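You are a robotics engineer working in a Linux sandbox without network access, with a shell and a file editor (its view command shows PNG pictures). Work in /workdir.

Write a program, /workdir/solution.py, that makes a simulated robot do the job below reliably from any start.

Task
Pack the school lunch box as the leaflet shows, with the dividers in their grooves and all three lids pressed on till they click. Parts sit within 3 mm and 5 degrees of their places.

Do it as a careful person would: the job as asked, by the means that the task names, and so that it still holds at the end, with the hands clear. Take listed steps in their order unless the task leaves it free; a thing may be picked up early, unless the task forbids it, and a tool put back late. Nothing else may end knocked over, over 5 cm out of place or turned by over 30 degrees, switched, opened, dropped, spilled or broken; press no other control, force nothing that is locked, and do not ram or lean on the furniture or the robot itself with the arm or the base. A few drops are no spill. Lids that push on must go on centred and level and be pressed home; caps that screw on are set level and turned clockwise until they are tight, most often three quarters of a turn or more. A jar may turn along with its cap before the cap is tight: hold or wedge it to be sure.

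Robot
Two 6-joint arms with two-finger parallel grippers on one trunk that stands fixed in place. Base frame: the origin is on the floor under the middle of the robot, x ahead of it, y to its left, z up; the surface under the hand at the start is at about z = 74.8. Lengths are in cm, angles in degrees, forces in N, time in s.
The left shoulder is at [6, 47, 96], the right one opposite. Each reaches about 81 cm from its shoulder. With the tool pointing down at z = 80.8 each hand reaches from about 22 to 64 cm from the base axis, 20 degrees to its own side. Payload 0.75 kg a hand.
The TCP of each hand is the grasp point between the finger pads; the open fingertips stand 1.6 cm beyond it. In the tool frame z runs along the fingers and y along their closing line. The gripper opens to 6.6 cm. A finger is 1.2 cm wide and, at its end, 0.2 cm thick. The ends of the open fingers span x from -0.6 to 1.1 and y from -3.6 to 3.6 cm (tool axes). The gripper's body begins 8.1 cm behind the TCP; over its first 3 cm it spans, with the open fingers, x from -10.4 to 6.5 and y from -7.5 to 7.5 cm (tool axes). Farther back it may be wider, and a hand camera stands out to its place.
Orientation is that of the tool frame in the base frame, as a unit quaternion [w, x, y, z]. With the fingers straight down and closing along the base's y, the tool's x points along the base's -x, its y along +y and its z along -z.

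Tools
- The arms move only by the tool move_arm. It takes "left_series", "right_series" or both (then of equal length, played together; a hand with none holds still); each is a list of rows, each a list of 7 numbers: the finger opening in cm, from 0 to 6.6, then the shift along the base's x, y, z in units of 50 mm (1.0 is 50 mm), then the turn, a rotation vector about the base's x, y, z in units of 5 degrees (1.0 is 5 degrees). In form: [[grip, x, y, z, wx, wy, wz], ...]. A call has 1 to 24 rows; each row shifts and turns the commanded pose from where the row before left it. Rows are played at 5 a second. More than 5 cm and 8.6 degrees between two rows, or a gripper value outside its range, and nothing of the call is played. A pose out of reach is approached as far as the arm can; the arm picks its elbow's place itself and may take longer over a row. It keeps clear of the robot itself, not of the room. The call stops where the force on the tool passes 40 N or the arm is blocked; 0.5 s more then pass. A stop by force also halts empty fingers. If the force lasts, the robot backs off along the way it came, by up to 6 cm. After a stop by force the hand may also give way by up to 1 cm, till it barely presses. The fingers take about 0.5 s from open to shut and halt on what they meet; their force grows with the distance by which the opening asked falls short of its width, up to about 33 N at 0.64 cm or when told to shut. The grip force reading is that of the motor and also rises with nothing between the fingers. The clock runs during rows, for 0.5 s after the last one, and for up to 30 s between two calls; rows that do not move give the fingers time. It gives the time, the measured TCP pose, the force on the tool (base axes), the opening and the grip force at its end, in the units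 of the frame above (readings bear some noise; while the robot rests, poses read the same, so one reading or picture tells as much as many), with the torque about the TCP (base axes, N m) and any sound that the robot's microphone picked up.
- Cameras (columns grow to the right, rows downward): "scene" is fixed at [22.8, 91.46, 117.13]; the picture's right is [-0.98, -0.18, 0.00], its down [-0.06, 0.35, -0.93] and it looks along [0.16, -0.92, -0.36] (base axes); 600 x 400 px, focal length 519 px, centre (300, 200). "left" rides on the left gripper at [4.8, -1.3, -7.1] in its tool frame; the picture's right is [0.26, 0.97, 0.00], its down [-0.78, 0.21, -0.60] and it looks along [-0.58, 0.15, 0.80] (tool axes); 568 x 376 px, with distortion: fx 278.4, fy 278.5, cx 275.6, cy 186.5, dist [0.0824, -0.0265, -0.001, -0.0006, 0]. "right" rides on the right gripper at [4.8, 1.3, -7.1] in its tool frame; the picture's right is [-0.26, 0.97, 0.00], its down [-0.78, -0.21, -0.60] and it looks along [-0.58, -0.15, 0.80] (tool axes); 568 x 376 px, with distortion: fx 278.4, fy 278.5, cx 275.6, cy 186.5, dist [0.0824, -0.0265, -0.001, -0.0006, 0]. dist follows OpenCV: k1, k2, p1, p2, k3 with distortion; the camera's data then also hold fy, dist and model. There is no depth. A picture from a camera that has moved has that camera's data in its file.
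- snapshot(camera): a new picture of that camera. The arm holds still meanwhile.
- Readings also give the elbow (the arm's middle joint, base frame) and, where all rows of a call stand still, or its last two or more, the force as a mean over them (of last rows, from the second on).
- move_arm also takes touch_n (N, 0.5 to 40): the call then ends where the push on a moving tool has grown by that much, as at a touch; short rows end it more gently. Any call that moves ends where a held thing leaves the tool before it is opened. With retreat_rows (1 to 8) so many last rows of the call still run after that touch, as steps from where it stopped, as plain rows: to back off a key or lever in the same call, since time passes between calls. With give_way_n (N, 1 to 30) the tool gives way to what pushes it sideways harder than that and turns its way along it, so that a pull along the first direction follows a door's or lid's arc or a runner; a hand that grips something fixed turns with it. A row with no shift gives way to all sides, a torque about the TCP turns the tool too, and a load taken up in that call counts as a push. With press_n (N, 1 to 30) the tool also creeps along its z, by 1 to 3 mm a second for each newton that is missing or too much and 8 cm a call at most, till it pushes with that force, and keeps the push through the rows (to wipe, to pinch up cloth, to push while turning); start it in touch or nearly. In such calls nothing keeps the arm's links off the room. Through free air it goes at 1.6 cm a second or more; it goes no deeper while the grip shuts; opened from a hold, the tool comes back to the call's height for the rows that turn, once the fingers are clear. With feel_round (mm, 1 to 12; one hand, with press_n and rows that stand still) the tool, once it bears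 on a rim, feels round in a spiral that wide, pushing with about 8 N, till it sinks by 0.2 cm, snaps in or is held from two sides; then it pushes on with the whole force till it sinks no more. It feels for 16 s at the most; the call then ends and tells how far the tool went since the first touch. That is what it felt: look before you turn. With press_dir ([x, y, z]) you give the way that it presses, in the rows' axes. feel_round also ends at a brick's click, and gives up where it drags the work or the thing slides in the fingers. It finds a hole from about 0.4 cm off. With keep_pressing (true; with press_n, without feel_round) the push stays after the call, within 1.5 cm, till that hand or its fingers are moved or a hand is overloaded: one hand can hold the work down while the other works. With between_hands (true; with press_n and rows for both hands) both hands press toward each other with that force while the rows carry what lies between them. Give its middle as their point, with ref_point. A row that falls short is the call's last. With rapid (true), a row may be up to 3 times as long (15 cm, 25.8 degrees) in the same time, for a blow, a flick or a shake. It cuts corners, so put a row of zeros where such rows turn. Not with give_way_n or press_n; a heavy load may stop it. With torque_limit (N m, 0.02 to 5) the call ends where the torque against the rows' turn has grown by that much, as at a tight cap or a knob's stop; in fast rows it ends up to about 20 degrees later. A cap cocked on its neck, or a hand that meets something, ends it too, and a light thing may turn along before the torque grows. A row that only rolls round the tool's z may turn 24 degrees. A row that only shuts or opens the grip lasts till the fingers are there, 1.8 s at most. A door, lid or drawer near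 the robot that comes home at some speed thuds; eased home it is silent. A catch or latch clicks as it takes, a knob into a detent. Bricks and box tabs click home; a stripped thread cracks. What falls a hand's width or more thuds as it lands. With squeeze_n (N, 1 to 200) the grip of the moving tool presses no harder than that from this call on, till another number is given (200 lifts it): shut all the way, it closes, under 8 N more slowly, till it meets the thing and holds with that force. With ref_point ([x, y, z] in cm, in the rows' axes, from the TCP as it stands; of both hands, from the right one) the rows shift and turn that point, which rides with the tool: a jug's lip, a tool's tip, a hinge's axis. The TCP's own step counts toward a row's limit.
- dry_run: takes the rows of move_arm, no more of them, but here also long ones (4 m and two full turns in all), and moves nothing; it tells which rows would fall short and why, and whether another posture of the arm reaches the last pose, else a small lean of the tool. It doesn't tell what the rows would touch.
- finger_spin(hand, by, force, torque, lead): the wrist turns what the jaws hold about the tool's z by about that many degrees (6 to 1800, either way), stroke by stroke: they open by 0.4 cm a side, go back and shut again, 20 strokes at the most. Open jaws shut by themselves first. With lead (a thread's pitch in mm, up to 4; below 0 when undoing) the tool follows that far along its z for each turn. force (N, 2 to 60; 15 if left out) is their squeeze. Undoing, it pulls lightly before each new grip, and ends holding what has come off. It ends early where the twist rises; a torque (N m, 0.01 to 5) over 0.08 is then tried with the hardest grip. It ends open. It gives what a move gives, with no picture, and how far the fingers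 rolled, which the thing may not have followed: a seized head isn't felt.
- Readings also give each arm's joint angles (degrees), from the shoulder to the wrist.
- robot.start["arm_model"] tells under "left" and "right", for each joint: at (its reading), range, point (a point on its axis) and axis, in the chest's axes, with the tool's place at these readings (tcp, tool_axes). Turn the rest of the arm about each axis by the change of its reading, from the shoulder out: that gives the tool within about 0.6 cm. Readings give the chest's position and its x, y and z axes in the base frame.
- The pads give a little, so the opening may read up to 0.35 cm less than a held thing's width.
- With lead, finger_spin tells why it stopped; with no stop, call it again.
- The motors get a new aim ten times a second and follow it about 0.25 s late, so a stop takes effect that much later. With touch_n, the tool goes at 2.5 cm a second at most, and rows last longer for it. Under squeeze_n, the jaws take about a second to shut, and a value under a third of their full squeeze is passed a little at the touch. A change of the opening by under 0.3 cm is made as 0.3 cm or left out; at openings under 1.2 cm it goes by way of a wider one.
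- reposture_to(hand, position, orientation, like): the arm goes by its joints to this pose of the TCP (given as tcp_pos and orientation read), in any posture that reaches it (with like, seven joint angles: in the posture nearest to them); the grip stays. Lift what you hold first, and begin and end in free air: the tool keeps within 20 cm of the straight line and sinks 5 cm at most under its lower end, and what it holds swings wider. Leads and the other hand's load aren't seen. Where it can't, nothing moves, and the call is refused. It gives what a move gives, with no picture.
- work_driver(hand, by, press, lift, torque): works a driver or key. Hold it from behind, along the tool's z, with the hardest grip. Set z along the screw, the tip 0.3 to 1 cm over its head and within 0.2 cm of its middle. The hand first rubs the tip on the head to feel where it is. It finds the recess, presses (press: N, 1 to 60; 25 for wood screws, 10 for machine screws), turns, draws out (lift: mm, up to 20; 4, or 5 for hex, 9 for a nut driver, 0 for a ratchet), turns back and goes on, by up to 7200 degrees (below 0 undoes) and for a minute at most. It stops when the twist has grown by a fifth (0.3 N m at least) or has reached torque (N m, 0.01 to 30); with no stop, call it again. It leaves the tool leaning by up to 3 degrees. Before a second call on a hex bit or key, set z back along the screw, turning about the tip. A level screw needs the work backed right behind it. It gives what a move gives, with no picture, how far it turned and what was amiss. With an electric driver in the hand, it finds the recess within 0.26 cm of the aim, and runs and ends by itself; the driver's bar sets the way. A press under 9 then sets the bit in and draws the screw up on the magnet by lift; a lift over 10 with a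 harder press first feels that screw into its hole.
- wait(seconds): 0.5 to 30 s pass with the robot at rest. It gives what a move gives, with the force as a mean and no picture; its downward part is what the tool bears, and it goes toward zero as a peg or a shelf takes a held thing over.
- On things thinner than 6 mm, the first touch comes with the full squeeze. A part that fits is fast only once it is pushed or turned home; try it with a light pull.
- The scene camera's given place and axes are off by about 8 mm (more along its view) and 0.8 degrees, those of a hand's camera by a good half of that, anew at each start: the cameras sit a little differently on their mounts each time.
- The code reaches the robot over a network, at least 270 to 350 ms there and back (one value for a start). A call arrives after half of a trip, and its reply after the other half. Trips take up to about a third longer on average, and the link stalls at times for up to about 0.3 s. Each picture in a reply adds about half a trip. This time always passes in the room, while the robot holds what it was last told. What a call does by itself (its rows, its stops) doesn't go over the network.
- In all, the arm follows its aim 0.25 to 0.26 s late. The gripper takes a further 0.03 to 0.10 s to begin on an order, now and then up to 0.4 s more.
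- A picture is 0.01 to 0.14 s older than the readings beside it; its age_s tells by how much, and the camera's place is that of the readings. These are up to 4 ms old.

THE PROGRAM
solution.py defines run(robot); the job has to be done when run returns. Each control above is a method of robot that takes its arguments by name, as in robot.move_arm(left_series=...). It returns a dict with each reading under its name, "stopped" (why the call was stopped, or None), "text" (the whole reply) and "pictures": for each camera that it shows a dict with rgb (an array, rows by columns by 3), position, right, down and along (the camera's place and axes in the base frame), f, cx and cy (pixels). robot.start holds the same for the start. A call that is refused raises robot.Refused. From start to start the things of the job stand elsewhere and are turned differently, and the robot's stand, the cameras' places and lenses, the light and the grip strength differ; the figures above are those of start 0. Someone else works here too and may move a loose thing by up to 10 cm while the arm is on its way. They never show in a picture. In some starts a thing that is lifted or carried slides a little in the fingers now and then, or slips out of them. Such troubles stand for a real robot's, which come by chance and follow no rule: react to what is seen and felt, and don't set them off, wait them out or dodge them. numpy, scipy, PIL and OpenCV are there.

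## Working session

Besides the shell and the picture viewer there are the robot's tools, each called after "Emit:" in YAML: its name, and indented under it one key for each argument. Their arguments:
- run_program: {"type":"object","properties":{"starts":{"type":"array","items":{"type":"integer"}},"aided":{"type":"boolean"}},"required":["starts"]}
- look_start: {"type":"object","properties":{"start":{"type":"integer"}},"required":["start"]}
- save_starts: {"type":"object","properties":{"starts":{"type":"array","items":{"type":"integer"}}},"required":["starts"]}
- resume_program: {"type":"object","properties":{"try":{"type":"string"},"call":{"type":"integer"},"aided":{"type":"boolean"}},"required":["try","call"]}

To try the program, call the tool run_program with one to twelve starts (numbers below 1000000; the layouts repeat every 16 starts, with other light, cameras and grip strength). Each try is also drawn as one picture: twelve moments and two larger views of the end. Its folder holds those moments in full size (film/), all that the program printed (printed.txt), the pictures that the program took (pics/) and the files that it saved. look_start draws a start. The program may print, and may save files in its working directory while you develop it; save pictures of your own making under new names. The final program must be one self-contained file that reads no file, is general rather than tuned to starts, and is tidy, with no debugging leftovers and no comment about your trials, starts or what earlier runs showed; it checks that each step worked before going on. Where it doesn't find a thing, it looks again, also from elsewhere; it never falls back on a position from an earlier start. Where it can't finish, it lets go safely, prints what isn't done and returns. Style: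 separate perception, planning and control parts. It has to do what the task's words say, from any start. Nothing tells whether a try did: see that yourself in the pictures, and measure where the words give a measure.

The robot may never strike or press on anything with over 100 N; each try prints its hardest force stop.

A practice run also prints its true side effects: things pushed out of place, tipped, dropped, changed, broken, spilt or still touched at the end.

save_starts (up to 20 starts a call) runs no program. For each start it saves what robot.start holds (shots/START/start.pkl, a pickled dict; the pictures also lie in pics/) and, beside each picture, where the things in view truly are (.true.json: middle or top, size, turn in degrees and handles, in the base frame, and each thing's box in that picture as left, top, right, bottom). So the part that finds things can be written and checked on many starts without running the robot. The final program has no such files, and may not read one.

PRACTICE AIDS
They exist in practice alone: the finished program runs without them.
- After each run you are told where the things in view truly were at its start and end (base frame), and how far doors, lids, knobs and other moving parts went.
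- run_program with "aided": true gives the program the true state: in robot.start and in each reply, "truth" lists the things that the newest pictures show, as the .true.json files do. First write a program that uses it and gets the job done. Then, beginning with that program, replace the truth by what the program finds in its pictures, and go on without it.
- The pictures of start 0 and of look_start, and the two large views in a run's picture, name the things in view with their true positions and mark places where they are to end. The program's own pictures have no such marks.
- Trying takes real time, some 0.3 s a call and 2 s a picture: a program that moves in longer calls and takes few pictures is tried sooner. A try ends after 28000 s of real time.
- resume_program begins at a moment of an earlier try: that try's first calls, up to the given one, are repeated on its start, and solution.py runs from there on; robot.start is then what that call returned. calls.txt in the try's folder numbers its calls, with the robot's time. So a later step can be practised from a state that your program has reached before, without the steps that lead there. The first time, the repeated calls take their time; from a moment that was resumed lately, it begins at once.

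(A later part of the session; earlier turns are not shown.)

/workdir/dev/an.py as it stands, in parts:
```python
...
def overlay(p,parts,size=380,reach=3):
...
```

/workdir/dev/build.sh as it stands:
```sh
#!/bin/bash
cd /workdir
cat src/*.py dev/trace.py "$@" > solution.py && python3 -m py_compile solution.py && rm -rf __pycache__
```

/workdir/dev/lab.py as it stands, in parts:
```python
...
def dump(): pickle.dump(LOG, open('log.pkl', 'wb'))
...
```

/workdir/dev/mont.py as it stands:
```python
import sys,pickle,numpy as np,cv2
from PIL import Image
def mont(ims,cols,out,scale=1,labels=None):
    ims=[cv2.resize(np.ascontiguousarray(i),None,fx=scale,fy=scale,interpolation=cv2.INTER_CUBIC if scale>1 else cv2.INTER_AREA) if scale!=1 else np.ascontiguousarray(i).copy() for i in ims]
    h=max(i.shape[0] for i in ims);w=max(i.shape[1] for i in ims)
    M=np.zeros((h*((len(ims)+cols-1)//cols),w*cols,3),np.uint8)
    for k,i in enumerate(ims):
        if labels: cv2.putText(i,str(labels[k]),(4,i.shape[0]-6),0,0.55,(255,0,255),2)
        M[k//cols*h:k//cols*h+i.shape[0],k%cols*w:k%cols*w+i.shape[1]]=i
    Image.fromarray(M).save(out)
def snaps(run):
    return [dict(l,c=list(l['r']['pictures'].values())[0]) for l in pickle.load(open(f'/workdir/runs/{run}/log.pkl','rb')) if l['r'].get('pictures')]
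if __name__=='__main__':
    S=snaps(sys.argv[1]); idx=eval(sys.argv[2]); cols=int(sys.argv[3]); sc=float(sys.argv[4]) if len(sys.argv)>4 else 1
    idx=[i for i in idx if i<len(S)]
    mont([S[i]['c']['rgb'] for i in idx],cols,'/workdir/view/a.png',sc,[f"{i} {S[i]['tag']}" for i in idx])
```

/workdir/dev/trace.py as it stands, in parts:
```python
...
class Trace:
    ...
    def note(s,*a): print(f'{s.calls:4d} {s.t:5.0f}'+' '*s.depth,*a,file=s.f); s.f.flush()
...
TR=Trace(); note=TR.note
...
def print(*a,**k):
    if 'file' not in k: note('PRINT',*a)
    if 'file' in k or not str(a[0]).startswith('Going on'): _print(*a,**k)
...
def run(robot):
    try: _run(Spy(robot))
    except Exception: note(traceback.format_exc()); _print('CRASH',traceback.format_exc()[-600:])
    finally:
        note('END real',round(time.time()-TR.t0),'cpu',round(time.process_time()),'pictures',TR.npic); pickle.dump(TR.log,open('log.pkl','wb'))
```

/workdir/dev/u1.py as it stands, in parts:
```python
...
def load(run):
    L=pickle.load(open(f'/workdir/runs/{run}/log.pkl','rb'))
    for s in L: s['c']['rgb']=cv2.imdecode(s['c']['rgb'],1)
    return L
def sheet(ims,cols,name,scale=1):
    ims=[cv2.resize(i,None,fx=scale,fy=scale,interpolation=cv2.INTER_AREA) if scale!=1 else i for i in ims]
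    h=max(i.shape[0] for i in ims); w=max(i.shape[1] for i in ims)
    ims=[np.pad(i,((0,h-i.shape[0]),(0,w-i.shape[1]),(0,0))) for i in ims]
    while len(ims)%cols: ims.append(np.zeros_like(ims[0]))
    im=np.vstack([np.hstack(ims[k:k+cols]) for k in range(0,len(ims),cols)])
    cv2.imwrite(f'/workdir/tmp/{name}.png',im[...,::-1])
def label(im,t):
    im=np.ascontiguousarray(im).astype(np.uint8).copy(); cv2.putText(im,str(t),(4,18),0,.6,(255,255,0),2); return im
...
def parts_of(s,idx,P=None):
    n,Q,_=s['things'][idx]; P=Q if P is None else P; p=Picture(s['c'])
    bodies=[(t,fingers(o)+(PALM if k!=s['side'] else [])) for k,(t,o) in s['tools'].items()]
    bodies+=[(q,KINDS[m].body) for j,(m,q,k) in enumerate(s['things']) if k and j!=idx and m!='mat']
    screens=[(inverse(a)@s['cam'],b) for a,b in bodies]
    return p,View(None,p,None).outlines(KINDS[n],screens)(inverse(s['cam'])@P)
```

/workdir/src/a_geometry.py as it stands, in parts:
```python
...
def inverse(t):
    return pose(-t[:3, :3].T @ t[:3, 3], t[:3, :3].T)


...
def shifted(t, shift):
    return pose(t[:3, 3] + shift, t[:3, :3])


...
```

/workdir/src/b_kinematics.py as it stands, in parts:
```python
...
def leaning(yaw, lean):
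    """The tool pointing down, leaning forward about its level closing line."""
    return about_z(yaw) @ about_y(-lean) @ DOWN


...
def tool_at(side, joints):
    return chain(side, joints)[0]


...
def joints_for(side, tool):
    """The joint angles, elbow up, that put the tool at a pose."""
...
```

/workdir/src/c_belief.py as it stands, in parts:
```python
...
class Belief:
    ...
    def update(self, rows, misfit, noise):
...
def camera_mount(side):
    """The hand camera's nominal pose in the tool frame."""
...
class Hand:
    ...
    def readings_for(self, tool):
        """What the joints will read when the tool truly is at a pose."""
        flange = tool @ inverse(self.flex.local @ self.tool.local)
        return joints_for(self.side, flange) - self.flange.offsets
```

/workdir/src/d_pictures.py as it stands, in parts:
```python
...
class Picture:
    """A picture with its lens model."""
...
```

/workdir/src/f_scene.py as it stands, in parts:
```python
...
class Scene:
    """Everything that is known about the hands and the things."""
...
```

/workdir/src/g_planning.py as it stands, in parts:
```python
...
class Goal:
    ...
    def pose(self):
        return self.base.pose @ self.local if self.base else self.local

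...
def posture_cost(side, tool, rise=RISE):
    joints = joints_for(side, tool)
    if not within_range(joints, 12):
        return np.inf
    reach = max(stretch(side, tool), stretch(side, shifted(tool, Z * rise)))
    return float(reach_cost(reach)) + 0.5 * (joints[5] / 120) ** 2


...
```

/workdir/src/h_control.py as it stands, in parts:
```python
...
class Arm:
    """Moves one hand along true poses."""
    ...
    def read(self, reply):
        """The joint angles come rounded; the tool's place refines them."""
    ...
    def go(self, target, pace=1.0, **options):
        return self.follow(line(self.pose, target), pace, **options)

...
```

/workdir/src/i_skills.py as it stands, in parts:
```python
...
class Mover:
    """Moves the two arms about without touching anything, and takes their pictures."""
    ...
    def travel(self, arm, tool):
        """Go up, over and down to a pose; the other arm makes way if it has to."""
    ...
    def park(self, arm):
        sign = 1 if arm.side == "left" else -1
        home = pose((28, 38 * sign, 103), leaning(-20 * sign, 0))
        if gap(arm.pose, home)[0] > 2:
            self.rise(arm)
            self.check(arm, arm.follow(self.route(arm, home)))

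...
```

```bash
cd /workdir && awk '$1>=585 && $1<=609' runs/011_start13/notes.txt | grep -v "False\|None" | cut -c1-175; awk '$1>=545 && $1<=562' runs/011_start13/notes.txt | grep -v "False\|None" | cut -c1-175;  awk '$1>=360 && $1<=398' runs/011_start13/notes.txt | grep -v "False\|None" | cut -c1-175
```

```text
 585  2090 INSPECT satsuma true [-3.78 -7.07  2.4 ] foot 0.4 y-152 t0 est [-3.69 -7.15  2.62] y119.9 t0.1
 585  2090 DONE satsuma true [-3.78 -7.07  2.4 ] foot 0.4 y-152 t0 est [-3.69 -7.15  2.62] y119.9 t0.1
 585  2090 take box lid <left c1.1 at[0.15 0.  ] y0 l15 t180,180>
 590  2105    grip left 0 -> 1.55 23.2
 591  2108    go left err [-0.02  0.06 -0.35] [6.1, 0.0, -4.1]
 591  2108 set_down left goal[0.  0.  3.9] 1.3
 596  2127    #384 r box lid True 158/197 v0.99 true [ 0.1  0.  10.3] foot 7.7 y-91 t0 est [-0.01 -0.14 10.33] y-90.1 t1.3
 597  2131    #386 r box lid True 125/198 v0.99 true [ 0.  -0.2  7.3] foot 4.7 y-91 t1 est [-0.04 -0.32  7.43] y-90.1 t0.1
 598  2134    #388 r box lid True 123/197 v0.99 true [ 0.2 -0.1  7.4] foot 4.7 y-91 t1 est [ 0.08 -0.16  7.51] y-90.2 t0.1
 599  2138    #390 r box lid True 115/200 v1.01 true [ 0.2 -0.2  7.5] foot 4.8 y-92 t1 est [ 0.12 -0.33  7.63] y-90.4 t0.4
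 600  2141    go left err [ 0.18 -0.04  0.3 ] [-4.0, 5.5, -2.4]
 600  2141    #392 r box lid True 170/200 v1.00 true [ 0.31 -0.29  7.6 ] foot 4.9 y-92 t1 est [ 0.17 -0.38  7.68] y-90.3 t0.6
 600  2141    servo [ 0.4   0.2  -0.02  0.53 -0.34 -0.32]
 601  2145    go left err [ 0.27 -0.33  0.98] [7.5, -8.9, 6.6]
 603  2150    go left err [ 0.07 -0.12 -0.45] [7.5, -10.3, -1.4]
 603  2150    let go, fall 0.00
 609  2176 PRINT Going on after a mishap: the box lid isn't where it should be.
 609  2176 look_around [box lid] [38.    2.61 78.7 ]
 545  1920    grip right 0 -> 4.9 2.5
 546  1923    #350 r muffin True 67/102 v0.81 true [  4.31 -28.93   5.7 ] foot 3.3 y-90 t0 est [  4.76 -28.68   5.6 ] y31.2 t0.6
 546  1923 set_down right goal[ 3.83 -7.13  0.33] 4.869999999999999
 549  1932    #351 r muffin True 64/102 v0.81 true [ 3.43 -7.44 10.2 ] foot 7.8 y-76 t1 est [ 3.65 -7.23 10.07] y45.1 t0.2
 550  1937    #352 l muffin True 36/37 v0.83 true [ 3.43 -7.34 10.2 ] foot 7.8 y-76 t1 est [ 3.63 -7.35 10.17] y45.1 t0.2
 551  1940    #353 r muffin True 68/103 v0.82 true [ 3.43 -7.34  7.3 ] foot 5.0 y-76 t0 est [ 3.6  -7.26  7.31] y45.3 t0.3
 551  1940    #354 l muffin True 34/34 v0.77 true [ 3.43 -7.34  7.4 ] foot 5.0 y-76 t0 est [ 3.61 -7.3   7.35] y45.3 t0.2
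 552  1944    #355 r muffin True 64/101 v0.80 true [ 3.53 -7.24  7.4 ] foot 5.0 y-76 t0 est [ 3.77 -7.2   7.39] y44.8 t0.2
 552  1944    #356 l muffin True 33/33 v0.76 true [ 3.53 -7.24  7.4 ] foot 5.0 y-76 t1 est [ 3.77 -7.23  7.4 ] y44.8 t0.2
 552  1944    servo [-0.11 -0.02 -0.13  0.22 -0.08 -0.22]
 553  1948    go right err [-0.28  0.01 -0.33] [2.8, 4.4, -2.7]
 553  1948    #357 r muffin True 64/98 v0.80 true [ 3.33 -7.24  3.3 ] foot 1.0 y-76 t0 est [ 3.75 -6.99  3.16] y45.0 t4.2
 554  1953    #359 r muffin True 74/95 v0.77 true [ 3.33 -7.24  4.  ] foot 1.4 y-76 t4 est [ 3.81 -7.06  3.69] y45.2 t1.6
 554  1953    servo [ 0.1   0.09 -0.02  0.6  -1.46  0.19]
 558  1964    let go, fall 0.57
 562  1980 INSPECT muffin true [ 3.14 -7.75  2.7 ] foot 0.4 y-74 t0 est [ 3.25 -7.72  2.78] y45.3 t0.2
 562  1980 shift muffin goal[ 3.83 -7.13  0.33]
 562  1980 shift muffin goal[ 3.83 -7.13  0.33]
 562  1980 shift muffin goal[ 3.83 -7.13  0.33]
 562  1980 shift muffin goal[ 3.83 -7.13  0.33]
 562  1980 DONE muffin true [ 3.14 -7.75  2.7 ] foot 0.4 y-74 t0 est [ 3.25 -7.72  2.78] y45.3 t0.2
 562  1980 take satsuma <right c3.1 at[0.35 0.  ] y0 l5 t15,120>
 360  1278    grip left 0 -> 5.33 22.8
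 361  1281    go left err [-0.13  0.13 -0.72] [0.1, -0.2, -2.1]
 361  1281    #228 l purple pot True 113/137 v1.05 true [ -8.28 -16.16   4.4 ] foot 0.9 y-15 t19 est [ -8.14 -16.34   4.36] y-76.7 t18.5
 361  1281 set_down left goal[3.83 7.13 0.33] 4.869999999999999
 362  1284    go left err [-0.19 -0.1  -0.67] [4.6, -19.1, -3.2]
 364  1291    #229 l purple pot True 122/136 v1.03 true [ 4.02  7.03 10.6 ] foot 8.0 y2 t1 est [ 4.05  6.94 10.49] y-59.6 t0.3
 365  1296    #230 r purple pot True 55/55 v0.97 true [ 4.12  6.93 10.7 ] foot 8.1 y2 t1 est [ 4.04  6.95 10.55] y-59.6 t0.3
 366  1300    #231 l purple pot True 119/136 v1.03 true [4.12 7.03 7.7 ] foot 5.1 y2 t1 est [4.2  6.97 7.68] y-59.6 t0.5
 366  1300    #232 r purple pot True 51/52 v0.92 true [4.12 7.03 7.7 ] foot 5.1 y2 t1 est [4.17 7.01 7.69] y-59.6 t0.6
 367  1304    #233 l purple pot True 119/136 v1.03 true [4.12 7.03 7.7 ] foot 5.1 y2 t1 est [4.08 7.05 7.7 ] y-59.7 t0.4
 367  1304    #234 r purple pot True 51/52 v0.92 true [4.12 7.03 7.7 ] foot 5.2 y2 t1 est [4.09 7.08 7.69] y-59.7 t0.3
 368  1307    #235 l purple pot True 123/136 v1.03 true [4.12 6.83 7.7 ] foot 5.2 y2 t0 est [4.09 6.9  7.76] y-60.0 t0.3
 368  1307    #236 r purple pot True 51/52 v0.92 true [4.12 6.83 7.7 ] foot 5.2 y2 t0 est [4.09 6.92 7.74] y-60.0 t0.3
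 369  1311    #237 l purple pot True 125/138 v1.04 true [4.02 6.93 7.7 ] foot 5.2 y2 t0 est [4.08 6.99 7.73] y-59.7 t0.0
 369  1311    #238 r purple pot True 52/52 v0.92 true [4.02 6.93 7.7 ] foot 5.2 y2 t0 est [4.07 6.99 7.72] y-59.7 t0.1
 369  1311    servo [ 0.24  0.15  0.03  0.04 -0.03  0.3 ]
 370  1316    #239 l purple pot True 58/93 v0.70 true [4.12 6.83 3.1 ] foot 0.5 y2 t0 est [4.16 6.82 3.04] y-59.8 t0.1
 370  1316    #240 r purple pot True 23/24 v0.43 true [4.12 6.83 3.1 ] foot 0.5 y2 t0 est [4.18 6.77 3.11] y-59.8 t0.1
 371  1320    #241 l purple pot True 58/93 v0.70 true [4.22 7.03 3.  ] foot 0.5 y2 t0 est [4.28 7.01 3.05] y-59.8 t0.6
 371  1320    #242 r purple pot True 23/24 v0.43 true [4.22 7.03 3.  ] foot 0.5 y2 t0 est [4.27 6.98 3.07] y-59.8 t0.6
 372  1324    #243 l purple pot True 56/85 v0.64 true [4.03 7.13 2.9 ] foot 0.4 y2 t0 est [4.09 7.06 2.96] y-60.0 t0.3
 372  1324    #244 r purple pot True 21/28 v0.50 true [4.03 7.13 2.9 ] foot 0.4 y2 t0 est [4.08 7.07 3.03] y-60.0 t0.3
 373  1328    #245 l purple pot True 56/93 v0.70 true [4.12 7.03 3.  ] foot 0.5 y2 t1 est [4.14 7.08 3.14] y-60.2 t0.4
 373  1328    #246 r purple pot True 23/27 v0.49 true [4.12 7.03 3.  ] foot 0.5 y2 t1 est [4.13 7.11 3.16] y-60.2 t0.4
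 373  1328    servo [ 0.13  0.28 -0.17  0.39  0.27 -0.2 ]
 374  1332    go left err [ 0.21 -0.02  0.34] [-2.9, 1.2, 0.1]
 377  1339    let go, fall 0.00
 381  1356 INSPECT purple pot true [4.  6.7 2.9] foot 0.4 y1 t0 est [4.13 6.77 2.99] y-59.5 t0.5
 381  1356 shift purple pot goal[3.83 7.13 0.33]
 381  1356  take purple pot <left c0.2 at[0.25 0.  ] y0 l10 t15,15> 0.15
 386  1374     go left err [ 0.03 -0.1   0.6 ] [8.8, -9.4, 3.4]
 387  1376     grip left 0 -> 5.38 23.1
 388  1378     #251 l purple pot True 82/119 v0.93 true [4.  6.6 2.9] foot 0.4 y1 t0 est [4.16 6.7  2.93] y-44.4 t0.6
 389  1383    #252 l purple pot True 82/119 v0.93 true [4.  6.7 2.9] foot 0.4 y1 t0 est [4.02 6.74 3.  ] y-44.2 t0.7
 390  1387    go left err [-0.02 -0.04  0.54] [-11.7, 11.3, 0.4]
 390  1387    #254 l purple pot True 80/119 v0.93 true [4.1 6.9 3.1] foot 0.6 y1 t0 est [4.11 6.97 3.24] y-44.5 t0.4
 391  1390    go left err [ 0.05 -0.04  0.44] [-7.0, 6.6, 1.7]
 391  1390    #256 l purple pot True 84/119 v0.93 true [4.1 6.9 2.9] foot 0.4 y0 t0 est [4.11 6.99 3.03] y-44.5 t0.3
 392  1394    go left err [ 0.06 -0.06  0.47] [-2.2, 0.7, 1.8]
 392  1394    #258 l purple pot True 82/119 v0.93 true [4.2 6.8 2.9] foot 0.4 y1 t0 est [4.14 6.97 3.04] y-44.5 t0.5
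 392  1394    servo [ 0.34  0.08  0.13 -0.12 -0.52  0.03]
 394  1400    go left err [-0.12  0.2  -0.79] [5.7, -6.5, -2.1]
 395  1402    go left err [-0.01  0.1  -0.35] [5.7, -6.2, -1.9]
 395  1402    let go, fall 0.00
 398  1413 INSPECT purple pot true [4.2 6.8 2.9] foot 0.4 y1 t0 est [4.19 6.95 2.98] y-44.5 t0.1
 398  1413 shift purple pot goal[3.83 7.13 0.33]
 398  1413  take purple pot <left c0.2 at[0.25 0.  ] y0 l10 t0,0> 0.15
```

View /workdir/runs/011_start13/film.png

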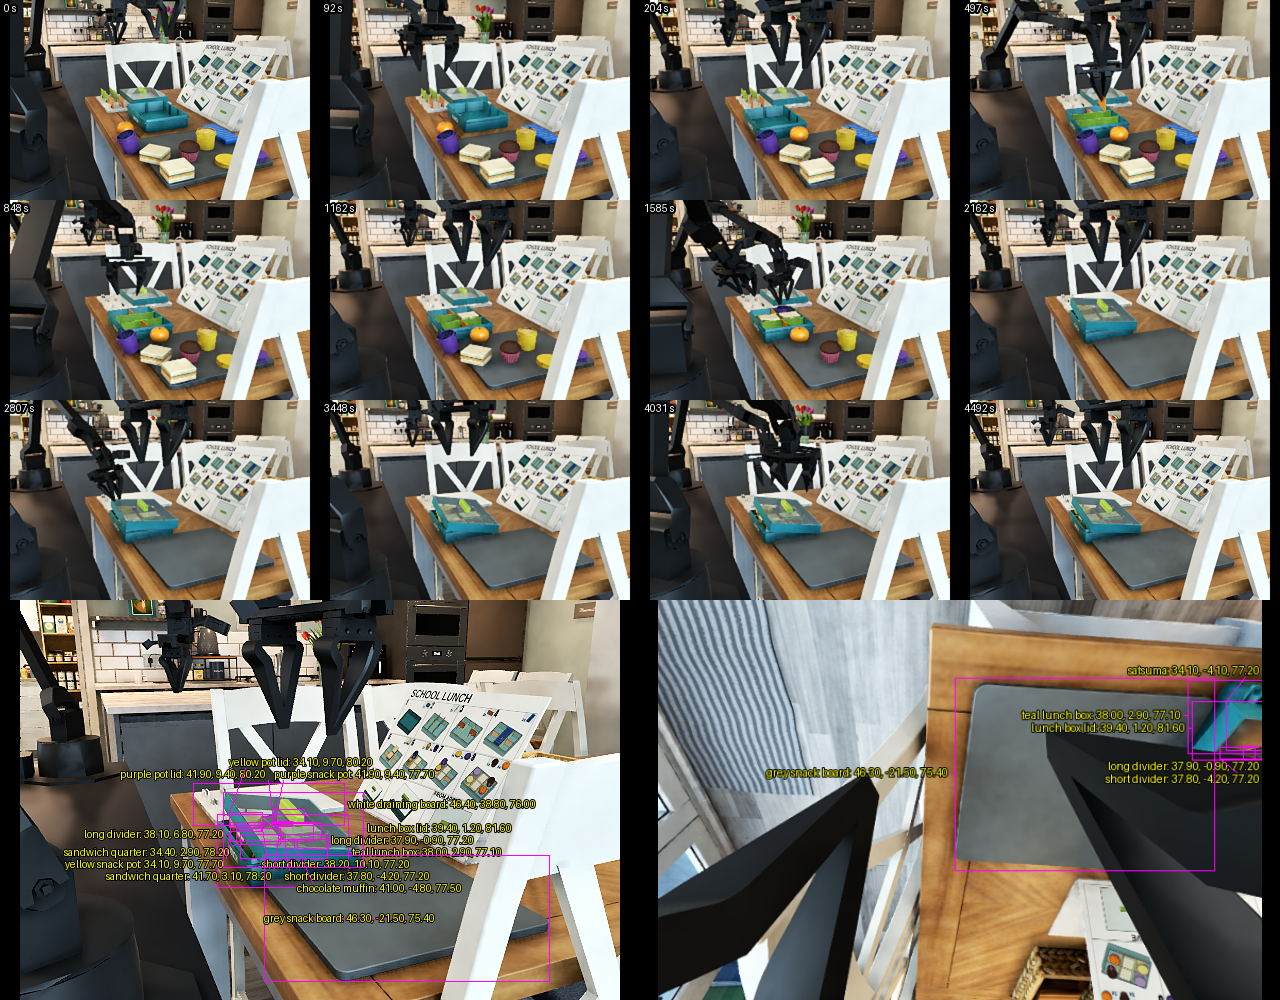

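```bash
cd /workdir && cat > dev/v1.py <<'E'
exec(open('/workdir/dev/u1.py').read())
run=sys.argv[1]; L=load(run); ims=[]
for spec in sys.argv[2:]:
    i,idx=map(int,spec.split(':')); s=L[i]; nxt=L[min(i+1,len(L)-1)]
    p,parts=parts_of(s,idx)
    ims.append(label(overlay(p,parts),spec))
sheet(ims,4,'a')
E
python3 - <<'E'
exec(open('/workdir/dev/u1.py').read())
L=load('011_start13'); print(list(enumerate(t[0] for t in L[0]['things'])))
print([(i,s['side'][0],s['call']) for i,s in enumerate(L) if 196<=s['call']<=226])
E
```

```text
[(0, 'lunch box'), (1, 'long divider'), (2, 'long divider'), (3, 'short divider'), (4, 'short divider'), (5, 'freezer block'), (6, 'sandwich'), (7, 'sandwich'), (8, 'purple pot'), (9, 'yellow pot'), (10, 'purple pot lid'), (11, 'yellow pot lid'), (12, 'muffin'), (13, 'satsuma'), (14, 'box lid')]
[(142, 'l', 198), (143, 'r', 200), (144, 'l', 204), (145, 'l', 211), (146, 'r', 213), (147, 'l', 217), (148, 'l', 224), (149, 'r', 226)]
```

```bash
cd /workdir && python3 dev/v1.py 011_start13 142:5 143:5 145:5 146:5 148:5 149:5 141:5 140:5
```

```text
(no output)
```

View /workdir/tmp/a.png

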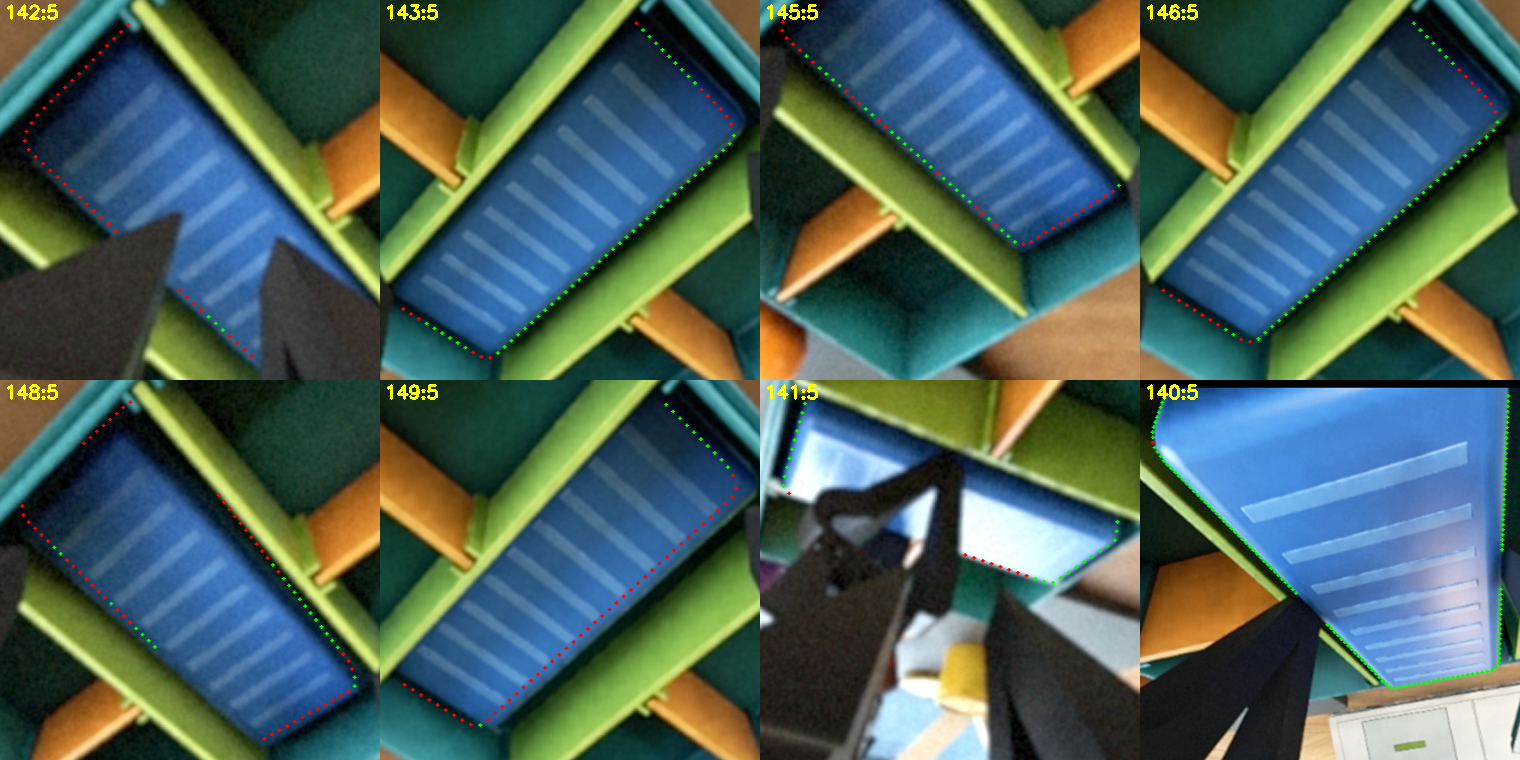

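```bash
cd /workdir && python3 dev/v1.py 011_start1 146:6 152:6 153:6 155:6 181:7 191:7 194:7 186:7 && mv tmp/a.png tmp/b.png && python3 dev/v1.py 011_start13 349:12 353:12 354:12 357:12 359:12 361:12 362:12 348:12
```

```text
(no output)
```

View /workdir/tmp/b.png

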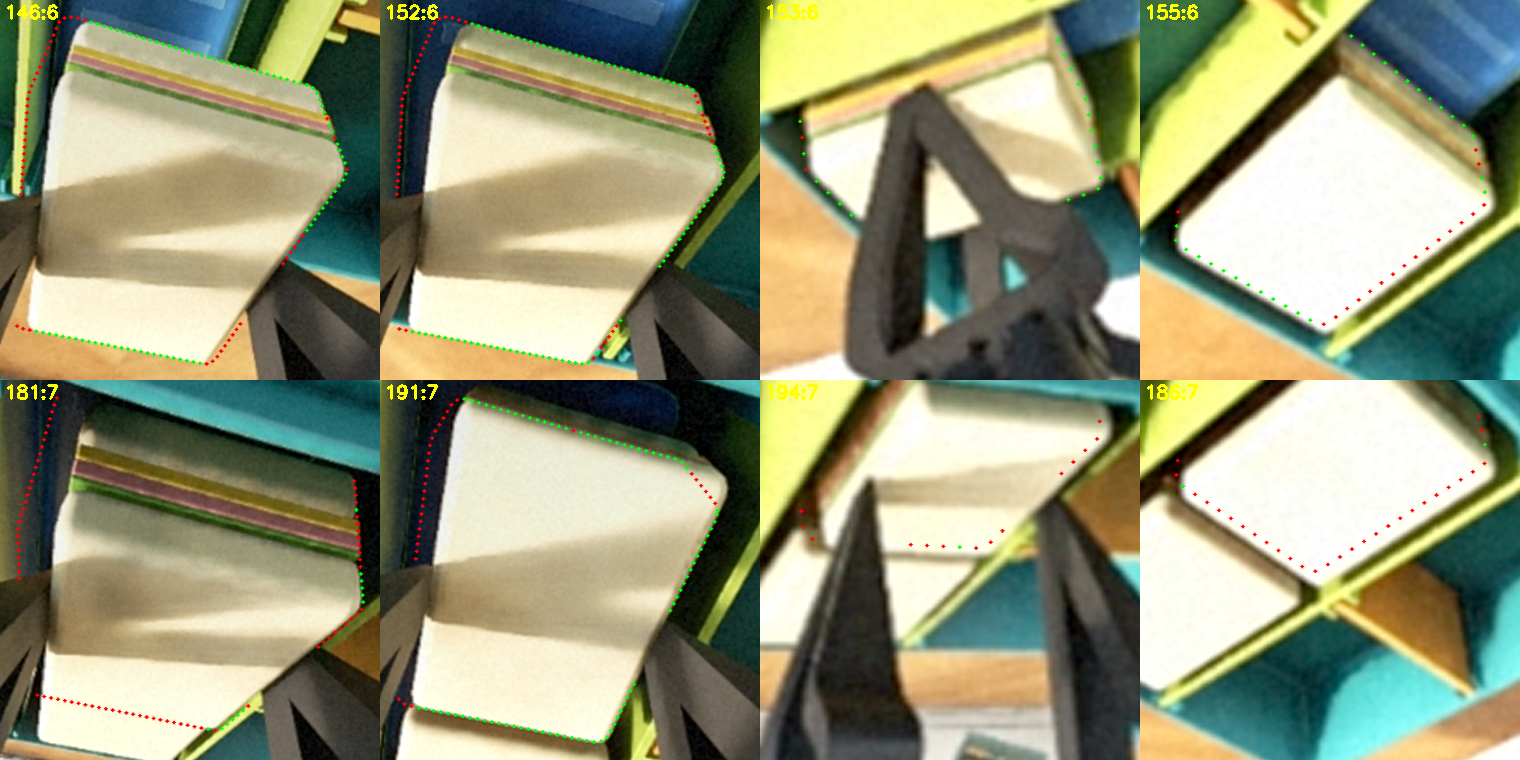

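View /workdir/tmp/a.png

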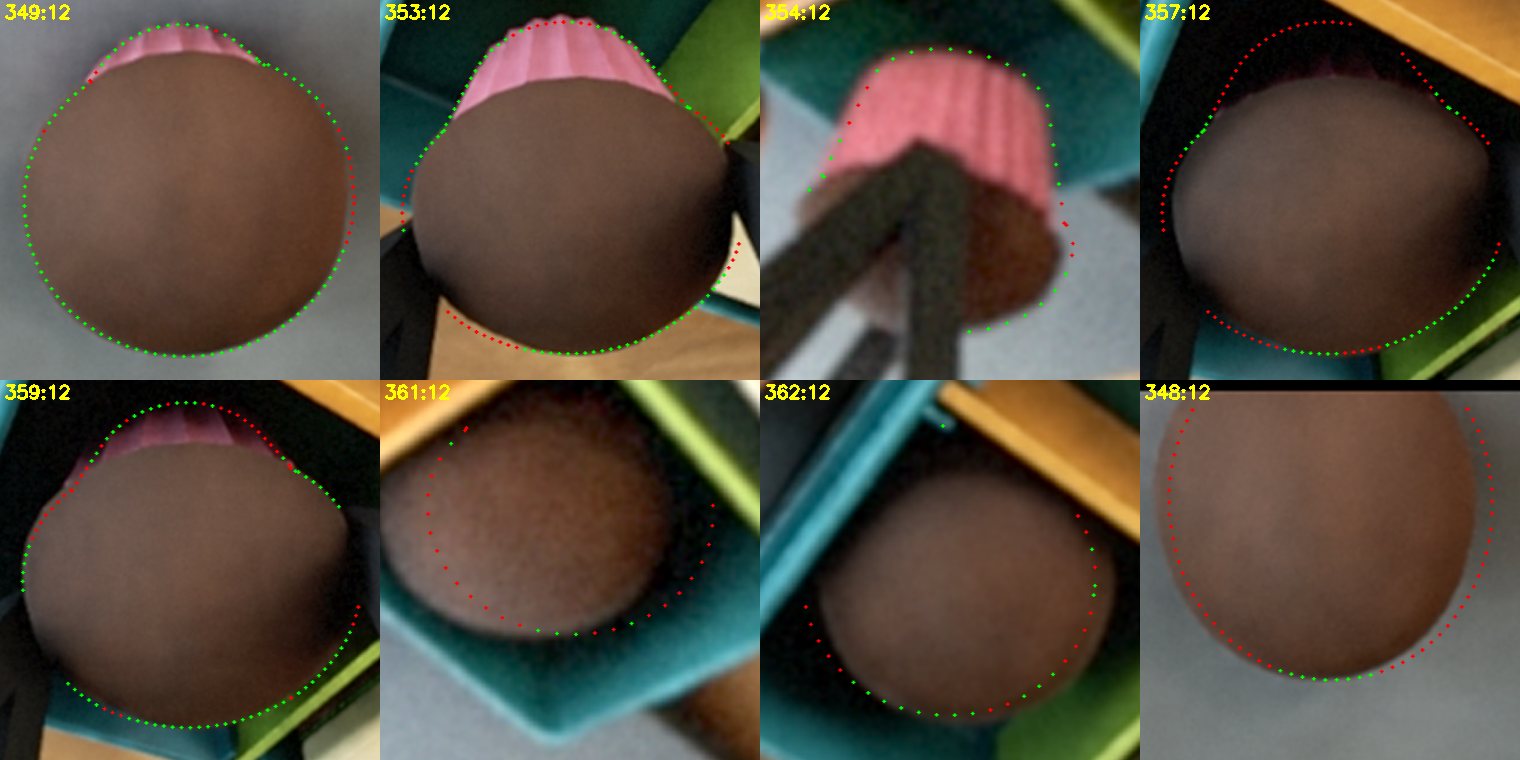

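```bash
cd /workdir && cat >> dev/trace.py <<'E'
TR.moves=[]
_follow=Arm.follow
def follow(s,path,pace=3.5,free=True,**k):
    rec=dict(side=s.side,call=TR.calls,start=s.hand.flange.readings.copy(),target=s.hand.readings_for(path[-1]),terms=s.joints.terms.copy(),free=free,pace=pace,held=s.hand.held and s.hand.held.kind.name)
    play=s.play
    def p(commands,**o): rec['commands']=np.array([joints_for(s.side,c) for c in commands]); return play(commands,**o)
    s.play=p
    try: r=_follow(s,path,pace,free,**k)
    finally: del s.play
    rec.update(end=s.hand.flange.readings.copy(),stopped=r,force=s.reply[s.side+'_ft_force']); TR.moves.append(rec); return r
Arm.follow=follow
E
sed -i "s/pickle.dump(TR.log,open('log.pkl','wb'))/pickle.dump(TR.log,open('log.pkl','wb')); pickle.dump(TR.moves,open('moves.pkl','wb'))/" dev/trace.py
cat > dev/x5.py <<'E'
def _run(robot):
    sc=Scene([]); M=Mover(robot,sc); rng=np.random.default_rng(1)
    for arm in M.arms.values(): M.park(arm)
    for side,sign in (('left',1),('right',-1)):
        arm=M.arms[side]
        for (x,y,lean) in [(33,30,0),(36,10,0),(40,2,15),(41,-6,35),(55,25,20)]:
            T=pose((x,y*sign,89),leaning(-30*sign*(lean>0),lean))
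            if posture_cost(side,T,4)>6: note('skip',side,x,y); continue
            M.travel(arm,shifted(T,Z*4))
            for d,pace in [((0,0,0),1),((0,0,2),.7),((0,0,0),.7),((.3,0,0),.5),((.3,.3,0),.5),((0,.3,0),.5),((0,0,0),.5),((0,0,.3),.5),((.1,.1,0),.5),((0,0,0),.5),((0,0,-2),.7),((-.15,.1,-2),.5),((0,0,-2.5),.4),((0,0,1),.7)]:
                M.go(arm,shifted(T,np.array(d,float)),pace)
                if d==(0,0,1):
                    q=arm.hand.flange.readings.copy(); arm.play([arm.command]*10); note('creep',arm.hand.flange.readings-q)
        M.park(arm)
E
bash dev/build.sh dev/x5.py
```

```text
(no output)
```

Emit:
run_program:
  starts: [13,1,10]

```text
start 13: the program ran to its end; ended at 404 s after 164 calls; force stops 0; side effects: none; picture: runs/012_start13/film.png
truly, at the start (base frame, cm): teal lunch box middle [46.2, 8.8, 77.1], turned -90.0 degrees; long divider middle [34.7, 43.8, 78.0], turned 0.0 degrees; short divider middle [34.4, 29.6, 78.0], turned 0.0 degrees; long divider middle [39.0, 43.8, 78.0], turned 0.0 degrees; short divider middle [38.7, 29.6, 78.0], turned 0.0 degrees; freezer block middle [57.5, -15.4, 76.8], turned 0.0 degrees; sandwich quarter middle [33.7, -22.5, 77.4], turned -139.0 degrees; sandwich quarter middle [35.2, -31.7, 77.4], turned -90.0 degrees; purple snack pot middle [29.4, -13.7, 77.8], turned -14.0 degrees; yellow snack pot middle [49.0, -21.2, 78.5], turned -90.0 degrees; satsuma middle [32.2, -0.3, 76.8], turned 165.0 degrees; chocolate muffin middle [41.6, -25.5, 78.3], turned -90.0 degrees; purple pot lid middle [57.5, -31.0, 76.6], turned -90.0 degrees; yellow pot lid middle [49.0, -31.0, 76.6], turned -90.0 degrees; lunch box lid middle [51.4, 38.8, 78.5], turned -90.0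 degrees; grey snack board middle [46.2, -21.2, 75.4], turned -90.0 degrees
truly, at the end (base frame, cm): teal lunch box middle [46.2, 8.8, 77.1], turned -90.0 degrees; long divider middle [34.7, 43.8, 78.0], turned 0.0 degrees; short divider middle [34.4, 29.6, 78.0], turned 0.0 degrees; long divider middle [39.0, 43.8, 78.0], turned 0.0 degrees; short divider middle [38.7, 29.6, 78.0], turned 0.0 degrees; freezer block middle [57.5, -15.4, 76.8], turned 0.0 degrees; sandwich quarter middle [33.7, -22.5, 77.4], turned -139.0 degrees; sandwich quarter middle [35.2, -31.7, 77.4], turned -90.0 degrees; purple snack pot middle [29.4, -13.7, 77.8], turned -14.0 degrees; yellow snack pot middle [49.0, -21.2, 78.5], turned -90.0 degrees; satsuma middle [32.2, -0.3, 76.8], turned 165.0 degrees; chocolate muffin middle [41.6, -25.5, 78.3], turned -90.0 degrees; purple pot lid middle [57.5, -31.0, 76.6], turned -90.0 degrees; yellow pot lid middle [49.0, -31.0, 76.6], turned -90.0 degrees; lunch box lid middle [51.4, 38.8, 78.5], turned -90.0 degrees; white draining board middle [46.2, 38.8, 76.0], turned -90.0 degrees

start 1: the program ran to its end; ended at 408 s after 164 calls; force stops 0; side effects: none; picture: runs/012_start1/film.png
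truly, at the start (base frame, cm): teal lunch box middle [46.2, 13.8, 77.1], turned -90.0 degrees; long divider middle [34.7, 48.8, 78.0], turned 0.0 degrees; short divider middle [34.4, 34.6, 78.0], turned 0.0 degrees; long divider middle [39.0, 48.8, 78.0], turned 0.0 degrees; short divider middle [38.7, 34.6, 78.0], turned 0.0 degrees; freezer block middle [56.5, -10.6, 76.8], turned 0.0 degrees; sandwich quarter middle [31.6, -3.4, 77.4], turned -43.0 degrees; sandwich quarter middle [30.5, -31.3, 77.1], turned 174.0 degrees; purple snack pot middle [48.0, -6.6, 78.5], turned -90.0 degrees; yellow snack pot middle [48.0, -16.4, 78.5], turned -90.0 degrees; satsuma middle [40.6, -12.1, 78.0], turned -90.0 degrees; chocolate muffin middle [32.3, -16.7, 78.3], turned -159.0 degrees; purple pot lid middle [56.6, -26.2, 76.6], turned -90.0 degrees; yellow pot lid middle [48.1, -26.2, 76.6], turned -90.0 degrees; lunch box lid middle [51.4, 43.8, 78.5], turned -90.0 degrees; grey snack board middle [45.2, -16.4, 75.4], turned -90.0 degrees
truly, at the end (base frame, cm): teal lunch box middle [46.2, 13.8, 77.1], turned -90.0 degrees; long divider middle [34.7, 48.8, 78.0], turned 0.0 degrees; short divider middle [34.4, 34.6, 78.0], turned 0.0 degrees; long divider middle [39.0, 48.8, 78.0], turned 0.0 degrees; short divider middle [38.7, 34.6, 78.0], turned 0.0 degrees; freezer block middle [56.5, -10.6, 76.8], turned 0.0 degrees; sandwich quarter middle [31.6, -3.4, 77.4], turned -43.0 degrees; sandwich quarter middle [30.5, -31.3, 77.1], turned 174.0 degrees; purple snack pot middle [48.0, -6.6, 78.5], turned -90.0 degrees; yellow snack pot middle [48.0, -16.4, 78.5], turned -90.0 degrees; satsuma middle [40.6, -12.1, 78.0], turned -90.0 degrees; chocolate muffin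 middle [32.3, -16.7, 78.3], turned -159.0 degrees; purple pot lid middle [56.6, -26.2, 76.6], turned -90.0 degrees; yellow pot lid middle [48.1, -26.2, 76.6], turned -90.0 degrees; lunch box lid middle [51.4, 43.8, 78.5], turned -90.0 degrees; white draining board middle [46.2, 43.8, 76.0], turned -90.0 degrees

start 10: the program ran to its end; ended at 395 s after 164 calls; force stops 0; side effects: none; picture: runs/012_start10/film.png
truly, at the start (base frame, cm): teal lunch box middle [51.2, -6.2, 77.1], turned -90.0 degrees; long divider middle [39.7, 28.8, 78.0], turned 0.0 degrees; short divider middle [39.4, 14.6, 78.0], turned 0.0 degrees; long divider middle [44.0, 28.8, 78.0], turned 0.0 degrees; short divider middle [43.7, 14.6, 78.0], turned 0.0 degrees; freezer block middle [62.5, -30.4, 76.8], turned 0.0 degrees; sandwich quarter middle [37.8, -17.0, 76.2], turned -172.0 degrees; sandwich quarter middle [37.4, -51.1, 77.0], turned 90.0 degrees; purple snack pot middle [38.0, -25.0, 78.5], turned 78.0 degrees; yellow snack pot middle [54.0, -36.2, 78.5], turned -90.0 degrees; satsuma middle [46.6, -31.9, 78.0], turned -90.0 degrees; chocolate muffin middle [46.6, -40.5, 78.3], turned -90.0 degrees; purple pot lid middle [38.2, -35.6, 76.6], turned 169.0 degrees; yellow pot lid middle [54.0, -46.0, 76.6], turned -90.0 degrees; lunch box lid middle [56.4, 23.8, 78.5], turned -90.0 degrees; grey snack board middle [51.2, -36.2, 75.4], turned -90.0 degrees
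truly, at the end (base frame, cm): teal lunch box middle [51.2, -6.2, 77.1], turned -90.0 degrees; long divider middle [39.7, 28.8, 78.0], turned 0.0 degrees; short divider middle [39.4, 14.6, 78.0], turned 0.0 degrees; long divider middle [44.0, 28.8, 78.0], turned 0.0 degrees; short divider middle [43.7, 14.6, 78.0], turned 0.0 degrees; freezer block middle [62.5, -30.4, 76.8], turned 0.0 degrees; sandwich quarter middle [37.8, -17.0, 76.2], turned -172.0 degrees; sandwich quarter middle [37.4, -51.1, 77.0], turned 90.0 degrees; purple snack pot middle [38.0, -25.0, 78.5], turned 78.0 degrees; yellow snack pot middle [54.0, -36.2, 78.5], turned -90.0 degrees; satsuma middle [46.6, -31.9, 78.0], turned -90.0 degrees; chocolate muffin middle [46.6, -40.5, 78.3], turned -90.0 degrees; purple pot lid middle [38.2, -35.6, 76.6], turned 169.0 degrees; yellow pot lid middle [54.0, -46.0, 76.6], turned -90.0 degrees; lunch box lid middle [56.4, 23.8, 78.5], turned -90.0 degrees; grey snack board middle [51.2, -36.2, 75.4], turned -90.0 degrees
```

```bash
cd /workdir && cat > dev/c1.py <<'E'
exec(open('/workdir/dev/an.py').read())
M=pickle.load(open(f'/workdir/runs/{sys.argv[1]}/moves.pkl','rb')); a,b=int(sys.argv[2]),int(sys.argv[3])
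for m in M[a:b]:
    want=m['target']-m['start']; got=m['end']-m['start']; c=m['commands']
    e=(tool_at(m['side'],m['end'])-tool_at(m['side'],m['target']))[:3,3]
    print(m['side'][0],'q%3.0f,%3.0f'%tuple(m['end'][1:3]),'e',e,'|',' '.join('[%5.2f %5.2f c%5.2f]'%(want[j],got[j],c[-2][j]-m['end'][j]) for j in (0,1,2,4)))
E
python3 dev/c1.py 012_start13 34 68; grep creep runs/012_start13/notes.txt | head -4
```

```text
l q 36, 67 e [-0.14  0.12 -0.44] | [-0.13 -0.19 c-0.14] [-0.75 -0.48 c-2.81] [-2.31 -2.03 c-0.88] [ 3.08  3.17 c 0.16]
l q 37, 68 e [ 0.11 -0.02  0.1 ] | [ 0.07  0.12 c 0.15] [ 0.82  1.00 c-0.73] [ 1.71  1.19 c 0.54] [-3.15 -2.71 c-0.76]
l q 37, 68 e [ 0.09 -0.16  0.15] | [ 0.22  0.16 c 0.24] [ 0.19  0.20 c-0.65] [-0.13 -0.37 c-0.30] [-0.18 -0.38 c-0.24]
l q 37, 69 e [ 0.04 -0.03 -0.31] | [ 0.25  0.27 c 0.18] [-0.54 -0.10 c-3.21] [ 1.18  0.97 c 0.50] [-0.24 -0.24 c-0.38]
l q 36, 70 e [-0.1   0.06 -0.16] | [-0.29 -0.31 c-0.17] [-0.81 -0.81 c-2.92] [ 0.87  1.15 c 0.07] [-0.25 -0.34 c-0.29]
l q 37, 69 e [-0.07  0.02  0.26] | [-0.18 -0.19 c-0.17] [ 0.53  0.19 c-0.43] [-1.22 -1.13 c-0.57] [ 0.52  0.68 c 0.03]
l q 37, 69 e [-0.07  0.02 -0.05] | [ 0.01  0.00 c 0.02] [ 0.16  0.01 c-0.50] [-0.36  0.00 c-0.87] [ 0.29 -0.00 c 0.43]
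l q 37, 69 e [-0.02 -0.03  0.17] | [ 0.17  0.17 c 0.20] [ 0.27  0.00 c-0.33] [ 0.01  0.19 c-0.41] [-0.21 -0.41 c-0.12]
l q 37, 69 e [-0.07 -0.12  0.32] | [-0.16 -0.28 c-0.06] [ 0.32  0.07 c-0.27] [-0.27 -0.42 c-0.47] [ 0.26  0.40 c 0.14]
l q 38, 71 e [0.08 0.22 0.15] | [ 0.12  0.34 c 0.01] [ 1.55  1.16 c-0.09] [ 1.81  2.21 c-0.21] [-3.07 -3.12 c-0.25]
l q 38, 71 e [-0.11  0.05 -0.13] | [-0.29 -0.35 c-0.13] [ 0.04 -0.02 c-1.37] [ 0.22  0.59 c-0.31] [-0.22 -0.42 c-0.08]
l q 39, 71 e [ 0.05 -0.05  0.13] | [ 0.13  0.17 c 0.15] [ 0.76  0.81 c-0.38] [-0.63 -0.97 c-0.44] [-0.24  0.04 c-0.51]
l q 37, 68 e [ 0.01 -0.09 -0.48] | [-0.04 -0.08 c 0.03] [-2.27 -1.61 c-3.18] [-2.63 -2.90 c-0.41] [ 4.88  4.81 c 0.30]
l q 40, 60 e [-0.07 -0.06  0.3 ] | [-6.85 -6.88 c-0.16] [ 3.55  3.30 c-0.42] [-7.39 -7.50 c-0.48] [-11.37 -11.26 c-0.39]
l q 43, 64 e [-0.01  0.07  0.06] | [ 0.03  0.05 c-0.01] [ 2.53  2.41 c-0.38] [ 3.78  3.85 c 0.11] [-5.54 -5.38 c-0.49]
l q 42, 63 e [-0.03  0.1  -0.53] | [-0.02  0.04 c-0.05] [-1.13 -0.83 c-2.97] [-1.72 -1.39 c-0.88] [ 2.48  2.25 c 0.37]
l q 43, 64 e [ 0.07  0.02 -0.08] | [-0.06 -0.00 c-0.23] [ 0.95  1.06 c-0.67] [ 1.32  1.28 c 0.06] [-2.40 -2.46 c-0.27]
l q 43, 63 e [-0.01  0.03  0.22] | [ 0.22  0.27 c 0.12] [ 0.21 -0.01 c-0.39] [-0.56 -0.60 c-0.63] [ 0.19  0.40 c 0.03]
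l q 43, 64 e [ 0.09  0.04 -0.35] | [ 0.11  0.17 c 0.08] [-0.37 -0.01 c-3.16] [ 1.15  1.16 c 0.05] [-0.74 -0.92 c-0.18]
l q 42, 65 e [-0.02  0.04 -0.35] | [-0.35 -0.36 c-0.22] [-0.67 -0.41 c-3.20] [ 0.58  0.72 c-0.08] [ 0.05 -0.09 c 0.10]
l q 42, 64 e [ 0.06 -0.01  0.39] | [-0.14 -0.15 c-0.22] [ 0.33  0.05 c-0.45] [-1.24 -1.39 c-0.54] [ 0.66  0.89 c-0.00]
l q 42, 63 e [ 0.04 -0.02  0.24] | [ 0.01 -0.01 c-0.03] [ 0.07  0.00 c-1.71] [-0.07 -0.38 c 0.02] [ 0.16  0.51 c-0.21]
l q 43, 64 e [ 0.03 -0.02  0.21] | [ 0.16  0.18 c 0.10] [ 0.18  0.12 c-0.57] [ 0.71  0.39 c 0.38] [-0.88 -0.52 c-0.83]
l q 43, 64 e [-0.04  0.03  0.04] | [-0.17 -0.18 c-0.23] [ 0.15  0.01 c-0.47] [ 0.15  0.31 c 0.00] [-0.22 -0.26 c-0.55]
l q 44, 65 e [-0.01 -0.08  0.24] | [ 0.01 -0.05 c 0.00] [ 1.58  1.40 c-0.40] [ 1.14  1.12 c 0.14] [-2.44 -2.49 c-0.52]
l q 44, 66 e [-0.09  0.   -0.27] | [-0.03 -0.07 c-0.02] [-0.16  0.01 c-3.01] [ 0.68  0.82 c-0.03] [-0.18 -0.36 c-0.38]
l q 45, 65 e [ 0.19 -0.18  0.35] | [ 0.13  0.20 c 0.06] [ 0.56  0.62 c-0.63] [-0.53 -1.16 c 0.01] [-0.18 -0.08 c-0.61]
l q 42, 63 e [-0.14 -0.06 -0.31] | [-0.07 -0.20 c-0.12] [-2.54 -2.20 c-3.23] [-1.72 -1.87 c-0.30] [ 4.26  4.43 c-0.18]
l q 25, 83 e [-0.21  0.18 -0.19] | [38.85 38.96 c 0.04] [-17.10 -17.44 c-0.03] [18.70 19.60 c-1.30] [ 6.14  5.68 c 0.40]
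l q 28, 85 e [-0.03 -0.08 -0.06] | [-0.10 -0.28 c-0.07] [ 3.05  3.12 c-0.19] [ 2.71  2.71 c-0.10] [-5.86 -5.90 c-0.35]
l q 27, 84 e [ 0.03 -0.12 -0.18] | [ 0.18  0.08 c 0.25] [-1.52 -1.25 c-2.75] [-1.66 -1.75 c-0.70] [ 3.16  2.99 c 0.33]
l q 28, 85 e [0.11 0.06 0.04] | [ 0.10  0.20 c 0.09] [ 1.18  1.22 c-0.33] [ 1.75  1.63 c 0.05] [-2.94 -2.99 c-0.26]
l q 29, 84 e [-0.02  0.    0.01] | [ 0.04 -0.00 c 0.03] [ 0.45  0.55 c-0.41] [-0.72 -0.98 c-0.45] [ 0.40  0.83 c-0.20]
l q 29, 84 e [ 0.09 -0.14 -0.01] | [ 0.38  0.17 c 0.37] [-0.31 -0.06 c-2.95] [ 0.61  0.20 c 0.46] [-0.56 -0.41 c-0.54]
  18    45 creep [ 0.03 -0.01 -0.03 -0.04 -0.01 -0.1 ]
  34    84 creep [ 0.   -0.07  0.2   0.   -0.17  0.  ]
  50   123 creep [-0.01 -0.03  0.04  0.19  0.    0.  ]
  66   161 creep [ 0.01 -0.04  0.06  0.01 -0.01  0.  ]
```

```bash
cd /workdir && cat > dev/x6.py <<'E'
def _run(robot):
    sc=Scene([]); M=Mover(robot,sc); D=[]
    for arm in M.arms.values(): M.park(arm)
    arm=M.arms['left']; T=pose((40,2,89),leaning(-30,15)); M.travel(arm,T)
    def rec(tag,snap=False):
        r=arm.reply; d=dict(tag=tag,cmd=joints_for('left',arm.command),q=arm.hand.flange.readings.copy(),raw=r['left_joint angles'],tcp=r['left_tcp_pos'],ori=r['left_orientation'],f=r['left_ft_force'])
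        if snap:
            p=robot.snapshot(camera='left')['pictures']['left']; d['cam']={k:p[k] for k in ('position','right','down','along')}; d['qc']=joints_for('left',Picture(p).given@inverse(camera_mount('left')))
        D.append(d)
    for k in range(4): arm.play([arm.command]); rec('rest',True)
    q0=joints_for('left',arm.command)
    for j,step,n in ((0,.04,14),(1,.12,20),(2,.08,16),(4,.08,14)):
        for k in list(range(1,n+1))+list(range(n-1,-n-1,-1))+list(range(-n+1,1)):
            q=q0.copy(); q[j]+=k*step; arm.play([tool_at('left',q)]); rec(f'ramp{j}',k%7==0)
    pickle.dump(D,open('d.pkl','wb'))
E
bash dev/build.sh dev/x6.py
```

```text
(no output)
```

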